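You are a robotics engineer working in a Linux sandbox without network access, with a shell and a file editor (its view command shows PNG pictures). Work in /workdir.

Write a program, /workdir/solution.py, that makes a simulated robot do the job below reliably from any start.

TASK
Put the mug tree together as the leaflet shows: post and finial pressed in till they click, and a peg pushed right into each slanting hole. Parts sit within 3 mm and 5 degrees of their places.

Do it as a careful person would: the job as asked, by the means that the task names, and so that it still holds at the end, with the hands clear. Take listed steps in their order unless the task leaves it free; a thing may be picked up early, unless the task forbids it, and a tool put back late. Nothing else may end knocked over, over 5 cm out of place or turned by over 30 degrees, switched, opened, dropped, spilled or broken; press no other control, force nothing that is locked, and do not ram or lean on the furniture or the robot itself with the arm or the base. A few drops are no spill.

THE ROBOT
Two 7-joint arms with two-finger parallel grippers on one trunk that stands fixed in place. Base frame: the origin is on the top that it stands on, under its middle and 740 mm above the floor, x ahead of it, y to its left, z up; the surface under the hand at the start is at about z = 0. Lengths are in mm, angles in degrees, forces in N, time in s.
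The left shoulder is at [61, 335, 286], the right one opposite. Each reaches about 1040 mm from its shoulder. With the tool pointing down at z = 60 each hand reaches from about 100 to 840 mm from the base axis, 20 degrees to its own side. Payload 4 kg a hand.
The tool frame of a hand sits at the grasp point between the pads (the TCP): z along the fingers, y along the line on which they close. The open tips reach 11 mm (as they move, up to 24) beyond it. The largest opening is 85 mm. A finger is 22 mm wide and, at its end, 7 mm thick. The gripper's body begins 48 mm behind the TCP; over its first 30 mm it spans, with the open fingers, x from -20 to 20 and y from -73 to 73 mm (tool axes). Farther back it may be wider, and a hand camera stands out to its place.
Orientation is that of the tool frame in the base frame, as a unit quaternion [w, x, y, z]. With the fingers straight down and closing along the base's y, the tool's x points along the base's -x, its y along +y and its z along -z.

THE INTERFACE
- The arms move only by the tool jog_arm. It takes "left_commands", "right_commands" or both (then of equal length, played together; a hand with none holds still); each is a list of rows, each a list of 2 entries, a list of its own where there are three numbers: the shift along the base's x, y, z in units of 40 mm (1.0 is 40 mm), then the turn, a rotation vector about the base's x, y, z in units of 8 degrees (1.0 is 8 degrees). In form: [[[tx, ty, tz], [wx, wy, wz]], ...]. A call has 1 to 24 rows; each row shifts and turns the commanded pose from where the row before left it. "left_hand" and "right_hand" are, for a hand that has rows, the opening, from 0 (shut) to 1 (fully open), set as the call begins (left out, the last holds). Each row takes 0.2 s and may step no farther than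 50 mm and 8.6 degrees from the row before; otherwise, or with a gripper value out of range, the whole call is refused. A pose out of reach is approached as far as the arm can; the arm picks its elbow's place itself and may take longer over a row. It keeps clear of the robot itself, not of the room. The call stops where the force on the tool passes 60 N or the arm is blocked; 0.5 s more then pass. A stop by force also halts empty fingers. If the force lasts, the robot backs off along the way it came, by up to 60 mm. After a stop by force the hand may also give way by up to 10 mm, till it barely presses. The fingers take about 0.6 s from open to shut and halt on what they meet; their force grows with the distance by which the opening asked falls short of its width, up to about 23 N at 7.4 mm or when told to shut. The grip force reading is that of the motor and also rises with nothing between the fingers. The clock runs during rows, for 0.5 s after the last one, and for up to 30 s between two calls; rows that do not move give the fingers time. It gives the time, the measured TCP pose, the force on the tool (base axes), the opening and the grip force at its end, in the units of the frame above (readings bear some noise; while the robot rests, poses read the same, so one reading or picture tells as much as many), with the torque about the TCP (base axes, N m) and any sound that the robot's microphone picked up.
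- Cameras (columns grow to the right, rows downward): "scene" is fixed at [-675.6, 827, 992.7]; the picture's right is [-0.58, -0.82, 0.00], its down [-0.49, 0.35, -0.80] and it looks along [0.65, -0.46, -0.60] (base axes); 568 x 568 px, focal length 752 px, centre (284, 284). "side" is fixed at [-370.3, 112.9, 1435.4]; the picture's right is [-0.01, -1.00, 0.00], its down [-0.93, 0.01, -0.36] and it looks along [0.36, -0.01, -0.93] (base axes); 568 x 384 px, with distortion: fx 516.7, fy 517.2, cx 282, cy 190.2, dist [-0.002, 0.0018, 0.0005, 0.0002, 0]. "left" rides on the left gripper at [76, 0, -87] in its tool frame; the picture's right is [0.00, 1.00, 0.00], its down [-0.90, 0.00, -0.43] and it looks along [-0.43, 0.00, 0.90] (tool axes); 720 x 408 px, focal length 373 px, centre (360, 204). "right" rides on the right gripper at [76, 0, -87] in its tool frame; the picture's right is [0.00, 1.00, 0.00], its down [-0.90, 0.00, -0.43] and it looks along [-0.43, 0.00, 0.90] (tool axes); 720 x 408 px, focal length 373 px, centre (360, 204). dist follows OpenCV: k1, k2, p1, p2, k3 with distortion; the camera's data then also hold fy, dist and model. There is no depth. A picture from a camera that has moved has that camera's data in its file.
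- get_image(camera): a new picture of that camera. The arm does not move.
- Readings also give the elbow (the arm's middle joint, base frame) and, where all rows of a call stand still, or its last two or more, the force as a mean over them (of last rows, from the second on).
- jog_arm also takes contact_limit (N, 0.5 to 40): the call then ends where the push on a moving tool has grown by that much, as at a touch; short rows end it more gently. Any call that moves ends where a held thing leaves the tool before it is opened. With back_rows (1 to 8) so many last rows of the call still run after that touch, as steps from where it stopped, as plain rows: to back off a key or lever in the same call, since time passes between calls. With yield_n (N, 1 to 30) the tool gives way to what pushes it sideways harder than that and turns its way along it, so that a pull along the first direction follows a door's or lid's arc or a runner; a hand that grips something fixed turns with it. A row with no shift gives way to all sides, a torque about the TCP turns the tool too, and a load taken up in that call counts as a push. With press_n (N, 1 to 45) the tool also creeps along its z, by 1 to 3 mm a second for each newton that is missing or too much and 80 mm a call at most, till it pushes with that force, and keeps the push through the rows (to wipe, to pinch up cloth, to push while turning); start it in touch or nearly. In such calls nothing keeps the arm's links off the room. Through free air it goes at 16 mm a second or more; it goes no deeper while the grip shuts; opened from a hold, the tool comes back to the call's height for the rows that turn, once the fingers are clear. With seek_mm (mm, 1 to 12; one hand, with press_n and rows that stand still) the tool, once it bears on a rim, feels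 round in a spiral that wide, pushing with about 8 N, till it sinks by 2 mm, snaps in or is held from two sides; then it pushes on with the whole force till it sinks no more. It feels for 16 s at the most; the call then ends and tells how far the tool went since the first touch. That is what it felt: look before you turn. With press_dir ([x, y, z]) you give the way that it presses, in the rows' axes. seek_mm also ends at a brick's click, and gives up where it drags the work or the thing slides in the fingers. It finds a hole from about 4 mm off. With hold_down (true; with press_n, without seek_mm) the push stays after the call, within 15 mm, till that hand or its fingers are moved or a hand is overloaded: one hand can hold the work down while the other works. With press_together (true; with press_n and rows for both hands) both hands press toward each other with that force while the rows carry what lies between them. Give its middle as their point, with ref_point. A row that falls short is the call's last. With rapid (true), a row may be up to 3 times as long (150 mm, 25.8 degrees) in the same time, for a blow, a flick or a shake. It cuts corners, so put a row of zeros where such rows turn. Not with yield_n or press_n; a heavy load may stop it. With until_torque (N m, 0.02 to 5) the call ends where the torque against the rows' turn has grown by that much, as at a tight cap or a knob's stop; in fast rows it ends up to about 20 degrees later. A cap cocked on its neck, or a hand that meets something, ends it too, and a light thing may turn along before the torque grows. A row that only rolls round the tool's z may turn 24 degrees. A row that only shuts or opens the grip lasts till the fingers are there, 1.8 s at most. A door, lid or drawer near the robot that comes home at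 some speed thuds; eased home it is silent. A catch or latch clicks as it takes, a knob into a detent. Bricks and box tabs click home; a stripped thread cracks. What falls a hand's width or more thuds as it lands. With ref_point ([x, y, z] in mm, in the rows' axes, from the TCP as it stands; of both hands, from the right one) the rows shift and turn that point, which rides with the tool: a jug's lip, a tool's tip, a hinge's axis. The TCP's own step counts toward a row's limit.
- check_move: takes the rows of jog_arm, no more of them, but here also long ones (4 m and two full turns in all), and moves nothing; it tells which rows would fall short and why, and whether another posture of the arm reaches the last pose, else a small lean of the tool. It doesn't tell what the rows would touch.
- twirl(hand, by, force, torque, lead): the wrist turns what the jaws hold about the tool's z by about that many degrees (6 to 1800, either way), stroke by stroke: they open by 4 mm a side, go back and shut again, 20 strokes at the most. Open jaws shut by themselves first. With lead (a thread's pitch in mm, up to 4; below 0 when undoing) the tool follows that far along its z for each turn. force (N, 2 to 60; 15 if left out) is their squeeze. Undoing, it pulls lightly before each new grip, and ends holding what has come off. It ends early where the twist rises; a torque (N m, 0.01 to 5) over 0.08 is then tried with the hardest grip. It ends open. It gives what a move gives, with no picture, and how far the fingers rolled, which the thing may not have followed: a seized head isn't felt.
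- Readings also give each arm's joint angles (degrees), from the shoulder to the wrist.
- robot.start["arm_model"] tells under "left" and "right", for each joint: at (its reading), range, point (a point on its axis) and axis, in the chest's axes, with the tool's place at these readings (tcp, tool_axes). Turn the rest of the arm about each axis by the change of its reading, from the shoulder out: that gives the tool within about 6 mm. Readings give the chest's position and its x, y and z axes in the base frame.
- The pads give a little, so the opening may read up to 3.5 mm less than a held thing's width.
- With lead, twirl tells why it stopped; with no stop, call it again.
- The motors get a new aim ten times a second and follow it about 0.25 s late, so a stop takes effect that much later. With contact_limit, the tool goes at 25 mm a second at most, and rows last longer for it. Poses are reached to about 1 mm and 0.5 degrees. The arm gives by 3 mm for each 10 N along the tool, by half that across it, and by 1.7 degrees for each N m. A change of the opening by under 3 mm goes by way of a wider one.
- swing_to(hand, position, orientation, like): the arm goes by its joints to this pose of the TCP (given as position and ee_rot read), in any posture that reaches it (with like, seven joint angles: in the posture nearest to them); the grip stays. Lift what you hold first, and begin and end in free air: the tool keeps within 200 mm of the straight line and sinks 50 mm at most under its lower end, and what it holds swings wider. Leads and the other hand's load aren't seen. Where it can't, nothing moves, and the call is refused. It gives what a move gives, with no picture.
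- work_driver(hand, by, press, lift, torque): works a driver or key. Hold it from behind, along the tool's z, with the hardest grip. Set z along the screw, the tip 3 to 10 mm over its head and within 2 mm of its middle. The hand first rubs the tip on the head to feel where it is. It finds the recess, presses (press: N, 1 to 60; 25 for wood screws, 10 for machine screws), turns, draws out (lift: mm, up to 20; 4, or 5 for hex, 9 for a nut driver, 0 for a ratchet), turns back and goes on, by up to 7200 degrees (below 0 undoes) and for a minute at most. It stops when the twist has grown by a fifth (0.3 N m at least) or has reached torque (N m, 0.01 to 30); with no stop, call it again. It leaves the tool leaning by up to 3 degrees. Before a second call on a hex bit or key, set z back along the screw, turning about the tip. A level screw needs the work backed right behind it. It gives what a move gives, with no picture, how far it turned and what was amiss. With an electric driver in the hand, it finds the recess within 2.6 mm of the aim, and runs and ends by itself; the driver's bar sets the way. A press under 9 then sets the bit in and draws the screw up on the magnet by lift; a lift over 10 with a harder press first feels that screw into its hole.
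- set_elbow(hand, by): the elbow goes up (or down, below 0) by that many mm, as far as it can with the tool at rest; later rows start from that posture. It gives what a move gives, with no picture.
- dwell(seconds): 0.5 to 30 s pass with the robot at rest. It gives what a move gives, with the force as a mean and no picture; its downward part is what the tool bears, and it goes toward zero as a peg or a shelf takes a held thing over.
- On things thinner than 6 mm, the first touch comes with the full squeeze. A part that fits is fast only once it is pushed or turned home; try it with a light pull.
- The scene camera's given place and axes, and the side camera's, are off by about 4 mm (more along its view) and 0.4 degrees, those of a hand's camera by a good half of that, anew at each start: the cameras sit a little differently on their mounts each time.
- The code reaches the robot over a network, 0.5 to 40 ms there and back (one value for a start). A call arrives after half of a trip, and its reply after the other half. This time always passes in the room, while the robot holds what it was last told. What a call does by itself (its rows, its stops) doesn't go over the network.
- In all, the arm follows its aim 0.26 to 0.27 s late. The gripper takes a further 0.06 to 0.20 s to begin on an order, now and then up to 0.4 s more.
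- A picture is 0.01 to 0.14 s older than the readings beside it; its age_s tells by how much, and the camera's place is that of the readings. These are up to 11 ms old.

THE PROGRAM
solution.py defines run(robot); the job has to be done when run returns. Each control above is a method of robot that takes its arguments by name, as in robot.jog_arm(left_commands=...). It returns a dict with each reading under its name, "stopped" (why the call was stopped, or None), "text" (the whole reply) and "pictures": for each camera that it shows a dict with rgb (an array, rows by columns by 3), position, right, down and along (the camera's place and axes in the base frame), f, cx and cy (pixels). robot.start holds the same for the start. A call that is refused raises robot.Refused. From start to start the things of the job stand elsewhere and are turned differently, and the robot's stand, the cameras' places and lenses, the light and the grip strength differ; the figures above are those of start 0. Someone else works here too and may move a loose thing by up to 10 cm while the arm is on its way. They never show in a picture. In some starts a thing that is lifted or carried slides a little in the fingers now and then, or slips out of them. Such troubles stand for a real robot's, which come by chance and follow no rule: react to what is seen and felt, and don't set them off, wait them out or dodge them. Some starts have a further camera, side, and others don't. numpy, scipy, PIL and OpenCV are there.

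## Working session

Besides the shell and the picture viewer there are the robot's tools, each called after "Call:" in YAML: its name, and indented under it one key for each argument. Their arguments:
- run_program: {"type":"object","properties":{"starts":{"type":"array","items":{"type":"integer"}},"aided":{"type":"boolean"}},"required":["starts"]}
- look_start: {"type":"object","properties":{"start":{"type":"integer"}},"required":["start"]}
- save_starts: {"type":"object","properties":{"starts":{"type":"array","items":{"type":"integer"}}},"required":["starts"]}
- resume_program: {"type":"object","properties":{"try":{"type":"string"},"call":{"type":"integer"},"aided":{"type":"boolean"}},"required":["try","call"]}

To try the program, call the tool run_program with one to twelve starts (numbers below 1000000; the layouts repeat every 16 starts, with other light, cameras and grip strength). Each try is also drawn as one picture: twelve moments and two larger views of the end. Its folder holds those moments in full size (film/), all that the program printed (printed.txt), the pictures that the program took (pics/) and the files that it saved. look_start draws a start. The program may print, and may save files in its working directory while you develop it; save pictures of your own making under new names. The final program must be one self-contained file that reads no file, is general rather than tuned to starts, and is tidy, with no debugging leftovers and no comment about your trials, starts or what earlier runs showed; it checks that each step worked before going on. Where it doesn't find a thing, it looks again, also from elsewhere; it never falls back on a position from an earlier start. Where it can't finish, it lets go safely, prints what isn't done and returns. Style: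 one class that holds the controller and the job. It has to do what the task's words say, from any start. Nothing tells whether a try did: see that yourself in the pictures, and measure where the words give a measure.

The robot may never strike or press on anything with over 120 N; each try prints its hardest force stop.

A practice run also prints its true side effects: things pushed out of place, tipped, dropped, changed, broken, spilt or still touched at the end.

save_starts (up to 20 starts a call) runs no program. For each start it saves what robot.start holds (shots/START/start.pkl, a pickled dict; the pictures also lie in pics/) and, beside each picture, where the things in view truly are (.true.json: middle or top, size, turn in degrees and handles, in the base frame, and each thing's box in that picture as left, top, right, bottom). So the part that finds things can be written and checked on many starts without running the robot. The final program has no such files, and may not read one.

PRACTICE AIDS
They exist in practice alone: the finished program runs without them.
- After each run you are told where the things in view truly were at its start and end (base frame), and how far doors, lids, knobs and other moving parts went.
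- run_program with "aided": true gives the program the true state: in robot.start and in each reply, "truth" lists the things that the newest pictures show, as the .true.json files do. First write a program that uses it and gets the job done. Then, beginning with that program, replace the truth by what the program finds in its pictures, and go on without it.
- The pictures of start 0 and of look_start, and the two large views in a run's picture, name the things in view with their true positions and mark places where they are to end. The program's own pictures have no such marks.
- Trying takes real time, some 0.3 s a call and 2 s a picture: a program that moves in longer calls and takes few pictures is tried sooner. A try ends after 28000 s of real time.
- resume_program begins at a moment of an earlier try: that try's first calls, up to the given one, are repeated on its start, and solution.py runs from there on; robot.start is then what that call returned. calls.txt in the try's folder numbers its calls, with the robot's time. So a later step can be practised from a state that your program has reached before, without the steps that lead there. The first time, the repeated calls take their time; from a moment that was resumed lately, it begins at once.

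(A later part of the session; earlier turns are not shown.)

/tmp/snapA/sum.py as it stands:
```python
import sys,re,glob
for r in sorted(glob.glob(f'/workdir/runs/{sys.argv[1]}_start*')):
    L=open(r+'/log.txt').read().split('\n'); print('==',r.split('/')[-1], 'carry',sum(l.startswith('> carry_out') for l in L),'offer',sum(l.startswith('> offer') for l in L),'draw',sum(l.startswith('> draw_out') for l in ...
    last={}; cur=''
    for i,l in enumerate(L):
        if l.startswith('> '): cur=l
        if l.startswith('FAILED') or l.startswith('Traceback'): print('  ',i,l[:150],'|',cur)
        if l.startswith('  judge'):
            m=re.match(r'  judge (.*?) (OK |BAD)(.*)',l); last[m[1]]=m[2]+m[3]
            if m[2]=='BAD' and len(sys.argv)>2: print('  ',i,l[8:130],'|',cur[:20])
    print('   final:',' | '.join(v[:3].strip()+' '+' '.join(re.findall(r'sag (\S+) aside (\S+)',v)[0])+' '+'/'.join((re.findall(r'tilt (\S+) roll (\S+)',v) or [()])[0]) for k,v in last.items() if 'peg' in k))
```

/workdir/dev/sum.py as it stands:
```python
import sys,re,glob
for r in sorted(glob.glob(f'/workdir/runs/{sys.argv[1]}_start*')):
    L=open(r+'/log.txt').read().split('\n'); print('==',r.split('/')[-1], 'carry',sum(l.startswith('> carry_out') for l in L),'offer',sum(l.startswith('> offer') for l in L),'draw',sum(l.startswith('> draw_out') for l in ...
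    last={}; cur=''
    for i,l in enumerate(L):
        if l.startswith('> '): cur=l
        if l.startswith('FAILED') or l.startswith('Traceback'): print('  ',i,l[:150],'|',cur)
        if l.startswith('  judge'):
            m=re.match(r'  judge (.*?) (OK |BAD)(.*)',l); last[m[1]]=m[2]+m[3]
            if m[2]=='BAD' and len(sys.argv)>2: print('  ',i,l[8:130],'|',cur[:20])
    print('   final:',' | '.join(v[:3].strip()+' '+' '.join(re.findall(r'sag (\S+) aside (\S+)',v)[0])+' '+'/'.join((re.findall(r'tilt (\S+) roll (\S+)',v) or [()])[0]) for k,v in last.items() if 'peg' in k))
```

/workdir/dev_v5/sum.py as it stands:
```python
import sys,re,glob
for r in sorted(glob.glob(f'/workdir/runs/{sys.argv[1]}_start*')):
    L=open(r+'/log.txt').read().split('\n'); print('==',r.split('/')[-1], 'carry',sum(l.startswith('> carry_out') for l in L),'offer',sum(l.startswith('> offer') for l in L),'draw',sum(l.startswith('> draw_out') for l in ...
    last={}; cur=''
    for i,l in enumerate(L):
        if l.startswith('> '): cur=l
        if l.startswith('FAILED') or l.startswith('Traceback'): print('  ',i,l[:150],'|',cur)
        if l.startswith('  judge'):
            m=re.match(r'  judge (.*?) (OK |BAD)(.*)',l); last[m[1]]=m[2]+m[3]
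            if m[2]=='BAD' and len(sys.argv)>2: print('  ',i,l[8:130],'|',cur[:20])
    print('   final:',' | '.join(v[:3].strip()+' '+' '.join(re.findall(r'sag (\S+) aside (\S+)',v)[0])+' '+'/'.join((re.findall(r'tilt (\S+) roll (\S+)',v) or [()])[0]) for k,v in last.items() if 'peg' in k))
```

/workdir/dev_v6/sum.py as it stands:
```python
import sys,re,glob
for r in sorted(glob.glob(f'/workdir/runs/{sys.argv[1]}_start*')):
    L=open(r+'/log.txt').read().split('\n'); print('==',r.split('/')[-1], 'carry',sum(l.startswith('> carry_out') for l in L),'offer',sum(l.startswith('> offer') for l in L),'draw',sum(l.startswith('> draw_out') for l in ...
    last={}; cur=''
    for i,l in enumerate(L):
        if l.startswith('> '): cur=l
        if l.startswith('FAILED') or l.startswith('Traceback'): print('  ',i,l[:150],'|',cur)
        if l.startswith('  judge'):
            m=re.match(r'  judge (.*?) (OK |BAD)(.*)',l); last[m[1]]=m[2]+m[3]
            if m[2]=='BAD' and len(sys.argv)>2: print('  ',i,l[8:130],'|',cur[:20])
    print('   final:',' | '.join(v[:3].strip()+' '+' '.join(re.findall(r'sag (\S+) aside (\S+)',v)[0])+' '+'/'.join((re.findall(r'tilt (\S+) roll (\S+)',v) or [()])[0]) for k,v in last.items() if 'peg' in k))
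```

```bash
cd /workdir && ls && ls runs | tail -20 && wc -l dev/*.py | tail -40 && python3 dev/sum.py 037
```

```text
__pycache__
cks
dev
dev_v1
dev_v2
dev_v3
dev_v4
dev_v5
dev_v6
fake_run.py
log.txt
mk.sh
pics
runs
shots
shots.pkl
solution.py
start0
t1.py
t10.py
t11.py
t12.py
t13.py
t14.py
t15.py
t16.py
t17.py
t18.py
t2.py
t3.py
t4.py
t5.py
t6.py
t7.py
t8.py
t9.py
v
035_start34
035_start36
035_start39
035_start42
035_start43
035_start63
036_start48
036_start49
036_start50
036_start51
036_start52
036_start54
036_start59
036_start61
037_start64
037_start67
037_start69
037_start72
037_start74
037_start76
   485 dev/job.py
    39 dev/loop.py
    19 dev/mont.py
    55 dev/off.py
   106 dev/plan.py
    16 dev/res.py
    17 dev/rp.py
    23 dev/scatter.py
   141 dev/see.py
   111 dev/see_old.py
    63 dev/see_sift.py
   107 dev/shapes.py
    67 dev/shapes_old.py
    11 dev/stop1.py
    11 dev/sum.py
    33 dev/t20.py
    28 dev/t21.py
    18 dev/t22.py
     7 dev/t23.py
    17 dev/t24.py
    15 dev/t25.py
    12 dev/t26.py
     9 dev/t27.py
    22 dev/t30.py
     7 dev/t31.py
     7 dev/t32.py
    14 dev/t33.py
    10 dev/t34.py
    22 dev/t35.py
    14 dev/t36.py
    17 dev/t37.py
     7 dev/t38.py
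    26 dev/t39.py
    23 dev/t40.py
    12 dev/t41.py
    38 dev/t42.py
     4 dev/tail.py
     2 dev/truth0.py
    18 dev/tw.py
  3201 total
== 037_start64 carry 27 offer 16 draw 0 survey 19 inspect 13 [" 3289.719945669174 592.798361028 [('"]
   66 FAILED offer the post has slipped out of the fingers | > offer right post call 50 t=112.2
   146 FAILED offer the left arm finds no way to put in the post | > offer left post call 122 t=264.4
   290 FAILED offer the peg has slipped out of the fingers | > offer left lower peg 1 call 232 t=485.9
   395 FAILED offer the peg has slipped out of the fingers | > offer left lower peg 2 call 314 t=638.6
   449 FAILED offer the left arm finds no way to put in the lower peg 2 | > offer left lower peg 2 call 363 t=746.3
   558 FAILED offer the peg has slipped out of the fingers | > offer left middle peg 1 call 446 t=897.3
   699 FAILED offer the peg has slipped out of the fingers | > offer right middle peg 2 call 561 t=1130.0
   808 FAILED offer the peg has slipped out of the fingers | > offer left upper peg 1 call 650 t=1308.8
   914 FAILED offer the peg has slipped out of the fingers | > offer right upper peg 2 call 734 t=1463.7
   1089 FAILED fetch the finial is not where it was | > fetch finial call 867 t=1752.6
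   1162 FAILED fetch the finial is not where it was | > fetch finial call 928 t=1911.8
   1235 FAILED fetch the fingers missed the finial | > fetch finial call 984 t=2048.9
   1308 FAILED fetch the finial is not where it was | > fetch finial call 1051 t=2209.1
   1380 FAILED fetch the finial is not where it was | > fetch finial call 1109 t=2359.2
   1447 FAILED fetch the finial is not where it was | > fetch finial call 1164 t=2487.6
   1516 FAILED fetch the finial is not where it was | > fetch finial call 1222 t=2620.9
   1583 FAILED fetch the finial is not where it was | > fetch finial call 1277 t=2754.0
   1653 FAILED fetch the finial is not where it was | > fetch finial call 1334 t=2884.2
   1730 FAILED fetch no part for the finial was within sight and reach | > shove finial 0 call 1395 t=3045.8
   final: OK 3.56 +0.42 58/-0.9 | OK 3.22 -1.13 58/-2.0 | OK 3.84 +0.34 59/+6.8 | OK 3.69 +0.24 58/+2.0 | OK 3.47 +0.57 58/-0.2 | OK 3.37 -0.74 58/+2.0
== 037_start67 carry 33 offer 17 draw 0 survey 18 inspect 7 [' 2987.7635746002197 486.144325597 [(']
   54 FAILED fetch stopped in row 6 (right hand): the force on the tool changed by as much as was asked; the commanded pose now lies on the row's line, as f | > fetch post call 41 t=90.0
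   105 FAILED shove stopped in row 6 (left hand): the force on the tool changed by as much as was asked; the commanded pose now lies on the row's line, as fa | > shove post 0 call 88 t=218.1
   106 FAILED fetch no part for the post was within sight and reach | > shove post 0 call 88 t=218.1
   152 FAILED fetch stopped in row 6 (right hand): the force on the tool changed by as much as was asked; the commanded pose now lies on the row's line, as f | > fetch post call 124 t=310.3
   197 FAILED fetch no part for the post was within sight and reach | > shove post 0 call 164 t=400.4
   242 FAILED fetch stopped in row 6 (left hand): the force on the tool changed by as much as was asked; the commanded pose now lies on the row's line, as fa | > fetch post call 199 t=471.9
   287 FAILED fetch no part for the post was within sight and reach | > shove post 0 call 238 t=547.7
   339 FAILED fetch stopped in row 6 (right hand): the force on the tool changed by as much as was asked; the commanded pose now lies on the row's line, as f | > fetch post call 280 t=652.0
   385 FAILED fetch no part for the post was within sight and reach | > shove post 0 call 321 t=755.1
   446 FAILED offer the post has slipped out of the fingers | > offer right post call 370 t=864.4
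   559 FAILED offer the peg has slipped out of the fingers | > offer right lower peg 1 call 459 t=1051.7
   676 FAILED offer the peg has slipped out of the fingers | > offer left lower peg 2 call 546 t=1218.4
   779 FAILED offer the peg has slipped out of the fingers | > offer left middle peg 1 call 629 t=1353.5
   884 FAILED offer the peg has slipped out of the fingers | > offer left middle peg 2 call 709 t=1494.5
   936 FAILED offer the peg has slipped out of the fingers | > offer right middle peg 2 call 754 t=1584.7
   1074 FAILED offer the peg has slipped out of the fingers | > offer left upper peg 1 call 861 t=1772.7
   1183 FAILED offer the peg has slipped out of the fingers | > offer right upper peg 2 call 949 t=1942.5
   1490 FAILED offer the finial has slipped out of the fingers | > offer left finial call 1184 t=2413.3
   final: OK 3.42 +0.34 58/+1.8 | OK 3.41 -0.26 58/+1.5 | OK 3.49 -0.00 58/-4.6 | OK 3.87 +0.98 59/+9.1 | OK 3.41 -0.46 59/+5.6 | OK 3.57 +0.26 59/+3.8
== 037_start69 carry 32 offer 15 draw 1 survey 21 inspect 10 [' 3060.4022092819214 500.914198025 [(']
   81 FAILED offer the post is not to be seen in the hand | > offer right post call 51 t=115.7
   227 FAILED offer the peg has slipped out of the fingers | > offer right lower peg 1 call 122 t=275.3
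   339 FAILED offer the peg has slipped out of the fingers | > offer right lower peg 2 call 206 t=438.5
   392 FAILED offer the left arm finds no way to put in the lower peg 2 | > offer left lower peg 2 call 254 t=541.4
   505 FAILED offer the peg has slipped out of the fingers | > offer left middle peg 1 call 341 t=702.5
   624 FAILED offer the peg has slipped out of the fingers | > offer right middle peg 2 call 431 t=872.5
   673 FAILED fetch stopped in row 5 (right hand): the force on the tool changed by as much as was asked; the commanded pose now lies on the row's line, as f | > fetch middle peg 2 call 466 t=948.1
   713 FAILED shove the peg 0 is out of reach | > shove peg 0 call 507 t=1045.7
   714 FAILED fetch no part for the middle peg 2 was within sight and reach | > shove peg 0 call 507 t=1045.7
   760 FAILED fetch stopped in row 5 (right hand): the force on the tool changed by as much as was asked; the commanded pose now lies on the row's line, as f | > fetch middle peg 2 call 536 t=1120.2
   886 FAILED shove the peg 2 is out of reach | > shove peg 2 call 644 t=1365.8
   887 FAILED fetch no part for the middle peg 2 was within sight and reach | > shove peg 2 call 644 t=1365.8
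   1042 FAILED offer the peg has slipped out of the fingers | > offer left upper peg 1 call 762 t=1586.3
   1157 FAILED fetch no part for the upper peg 2 was within sight and reach | > fetch upper peg 2 call 854 t=1762.8
   1218 FAILED fetch no part for the upper peg 2 was within sight and reach | > fetch upper peg 2 call 903 t=1869.5
   1281 FAILED fetch no part for the upper peg 2 was within sight and reach | > fetch upper peg 2 call 954 t=1993.7
   1343 FAILED fetch no part for the upper peg 2 was within sight and reach | > fetch upper peg 2 call 1004 t=2114.2
   1405 FAILED fetch no part for the upper peg 2 was within sight and reach | > fetch upper peg 2 call 1053 t=2225.9
   1465 FAILED fetch skipped | > fetch upper peg 2 call 1101 t=2341.4
   1539 FAILED offer the finial has slipped out of the fingers | > offer right finial call 1161 t=2484.1
   1590 FAILED fetch stopped in row 6 (right hand): the force on the tool changed by as much as was asked; the commanded pose now lies on the row's line, as f | > fetch finial call 1199 t=2574.3
   1634 FAILED fetch no part for the finial was within sight and reach | > shove finial 0 call 1241 t=2658.9
   1740 FAILED fetch no part for the upper peg 1 was within sight and reach | > fetch upper peg 1 call 1333 t=2865.2
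   final: OK 3.37 -0.67 58/+0.3 | OK 3.48 -0.53 58/+0.4 | OK 3.46 +0.93 58/-0.7 | OK 3.56 -0.04 58/-1.0 | OK 3.59 +2.20 58/+0.2
== 037_start72 carry 28 offer 15 draw 2 survey 22 inspect 12 [" 3538.864361524582 669.753654562 [('"]
   67 FAILED offer the post has slipped out of the fingers | > offer left post call 51 t=121.4
   223 FAILED offer the peg has slipped out of the fingers | > offer right lower peg 1 call 156 t=335.0
   356 FAILED offer the peg has slipped out of the fingers | > offer right lower peg 2 call 263 t=541.3
   403 FAILED fetch the peg is not where it was | > fetch lower peg 2 call 302 t=632.4
   441 FAILED shove the peg 2 is out of reach | > shove peg 2 call 337 t=723.4
   442 FAILED fetch no part for the lower peg 2 was within sight and reach | > shove peg 2 call 337 t=723.4
   475 FAILED shove the peg 1 is out of reach | > shove peg 1 call 363 t=778.0
   476 FAILED fetch no part for the lower peg 2 was within sight and reach | > shove peg 1 call 363 t=778.0
   560 FAILED shove the peg 5 is out of reach | > shove peg 5 call 442 t=968.3
   561 FAILED fetch no part for the lower peg 2 was within sight and reach | > shove peg 5 call 442 t=968.3
   640 FAILED shove the peg 5 is out of reach | > shove peg 5 call 516 t=1147.1
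   641 FAILED fetch no part for the lower peg 2 was within sight and reach | > shove peg 5 call 516 t=1147.1
   696 FAILED shove the peg 2 is out of reach | > shove peg 2 call 562 t=1264.1
   697 FAILED fetch no part for the lower peg 2 was within sight and reach | > shove peg 2 call 562 t=1264.1
   840 FAILED offer the peg has slipped out of the fingers | > offer left middle peg 1 call 676 t=1481.2
   890 FAILED offer the right arm finds no way to put in the middle peg 1 | > offer right middle peg 1 call 720 t=1573.2
   1006 FAILED offer the peg has slipped out of the fingers | > offer left middle peg 2 call 809 t=1755.5
   1141 FAILED offer the peg has slipped out of the fingers | > offer right upper peg 1 call 920 t=1964.7
   1191 FAILED fetch stopped in row 5 (right hand): the force on the tool changed by as much as was asked; the commanded pose now lies on the row's line, as f | > fetch upper peg 1 call 956 t=2049.3
   1235 FAILED shove the left arm finds no way to push the peg 2 | > shove peg 2 call 995 t=2128.8
   1236 FAILED fetch no part for the upper peg 1 was within sight and reach | > shove peg 2 call 995 t=2128.8
   1285 FAILED fetch stopped in row 6 (right hand): the force on the tool changed by as much as was asked; the commanded pose now lies on the row's line, as f | > fetch upper peg 1 call 1032 t=2218.4
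   1404 FAILED shove the left arm finds no way to push the peg 2 | > shove peg 2 call 1141 t=2472.8
   1405 FAILED fetch no part for the upper peg 1 was within sight and reach | > shove peg 2 call 1141 t=2472.8
   1498 FAILED fetch stopped in row 6 (right hand): the force on the tool changed by as much as was asked; the commanded pose now lies on the row's line, as f | > fetch upper peg 1 call 1218 t=2640.1
   1586 FAILED fetch no part for the upper peg 1 was within sight and reach | > fetch upper peg 1 call 1306 t=2848.6
   1693 FAILED fetch skipped | > fetch upper peg 1 call 1410 t=3085.0
   1750 FAILED fetch skipped | > fetch upper peg 2 call 1456 t=3205.8
   1822 FAILED offer the finial has slipped out of the fingers | > offer left finial call 1514 t=3341.2
   final: OK 3.66 -1.48 58/-1.0 | OK 3.43 +0.70 59/-2.9 | OK 3.62 +1.24 58/-2.0 | OK 3.58 -0.48 58/+1.0
== 037_start74 carry 23 offer 18 draw 0 survey 11 inspect 8 [" 2378.884958744049 314.768768957 [('"]
   66 FAILED offer the post has slipped out of the fingers | > offer right post call 51 t=111.5
   221 FAILED offer the peg has slipped out of the fingers | > offer right lower peg 1 call 153 t=301.1
   335 FAILED offer the peg has slipped out of the fingers | > offer left lower peg 2 call 240 t=472.0
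   397 FAILED offer the left arm finds no way to put in the lower peg 2 | > offer left lower peg 2 call 292 t=583.2
   511 FAILED offer the peg has slipped out of the fingers | > offer right middle peg 1 call 380 t=746.6
   561 FAILED offer the left arm finds no way to put in the middle peg 1 | > offer left middle peg 1 call 424 t=833.8
   675 FAILED offer the peg has slipped out of the fingers | > offer right middle peg 2 call 512 t=1011.5
   810 FAILED offer the peg has slipped out of the fingers | > offer left upper peg 1 call 616 t=1186.2
   912 FAILED offer the peg has slipped out of the fingers | > offer right upper peg 2 call 699 t=1338.4
   1206 FAILED offer the finial has slipped out of the fingers | > offer right finial call 921 t=1787.8
   final: OK 3.84 -0.92 59/-6.2 | OK 3.78 -0.27 59/-8.0 | OK 3.37 -0.09 58/+2.8 | OK 3.54 +1.64 59/-4.5 | OK 3.52 +1.01 59/+4.9 | OK 3.95 -1.09 59/-8.0
== 037_start76 carry 24 offer 18 draw 0 survey 13 inspect 4 [" 2382.034817457199 353.098442585 [('"]
   66 FAILED offer the post has slipped out of the fingers | > offer right post call 51 t=116.8
   200 FAILED offer the peg has slipped out of the fingers | > offer left lower peg 1 call 136 t=286.2
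   247 FAILED fetch stopped (left hand): the force on the tool passed its limit at 73 N (the readings are from after the stop); the commanded pose is now the | > fetch lower peg 1 call 172 t=363.9
   292 FAILED fetch no part for the lower peg 1 was within sight and reach | > shove peg 0 call 206 t=442.3
   512 FAILED offer the peg has slipped out of the fingers | > offer left lower peg 2 call 369 t=742.3
   658 FAILED offer the peg has slipped out of the fingers | > offer left middle peg 1 call 487 t=984.4
   710 FAILED offer the right arm finds no way to put in the middle peg 1 | > offer right middle peg 1 call 533 t=1067.7
   825 FAILED offer the peg has slipped out of the fingers | > offer right middle peg 2 call 621 t=1248.6
   932 FAILED offer the peg has slipped out of the fingers | > offer left upper peg 1 call 707 t=1411.5
   1036 FAILED offer the peg has slipped out of the fingers | > offer left upper peg 2 call 791 t=1561.2
   1173 FAILED offer the finial has slipped out of the fingers | > offer left finial call 898 t=1786.7
   1222 FAILED offer the left arm finds no way to put in the finial | > offer left finial call 944 t=1878.9
   final: OK 3.56 -0.90 58/-1.7 | OK 3.16 -0.21 58/+2.3 | OK 3.38 +0.02 58/+1.6 | OK 3.03 +1.84 58/+1.0 | OK 3.54 -0.00 59/+3.3 | OK 3.65 -0.74 59/-8.3
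```

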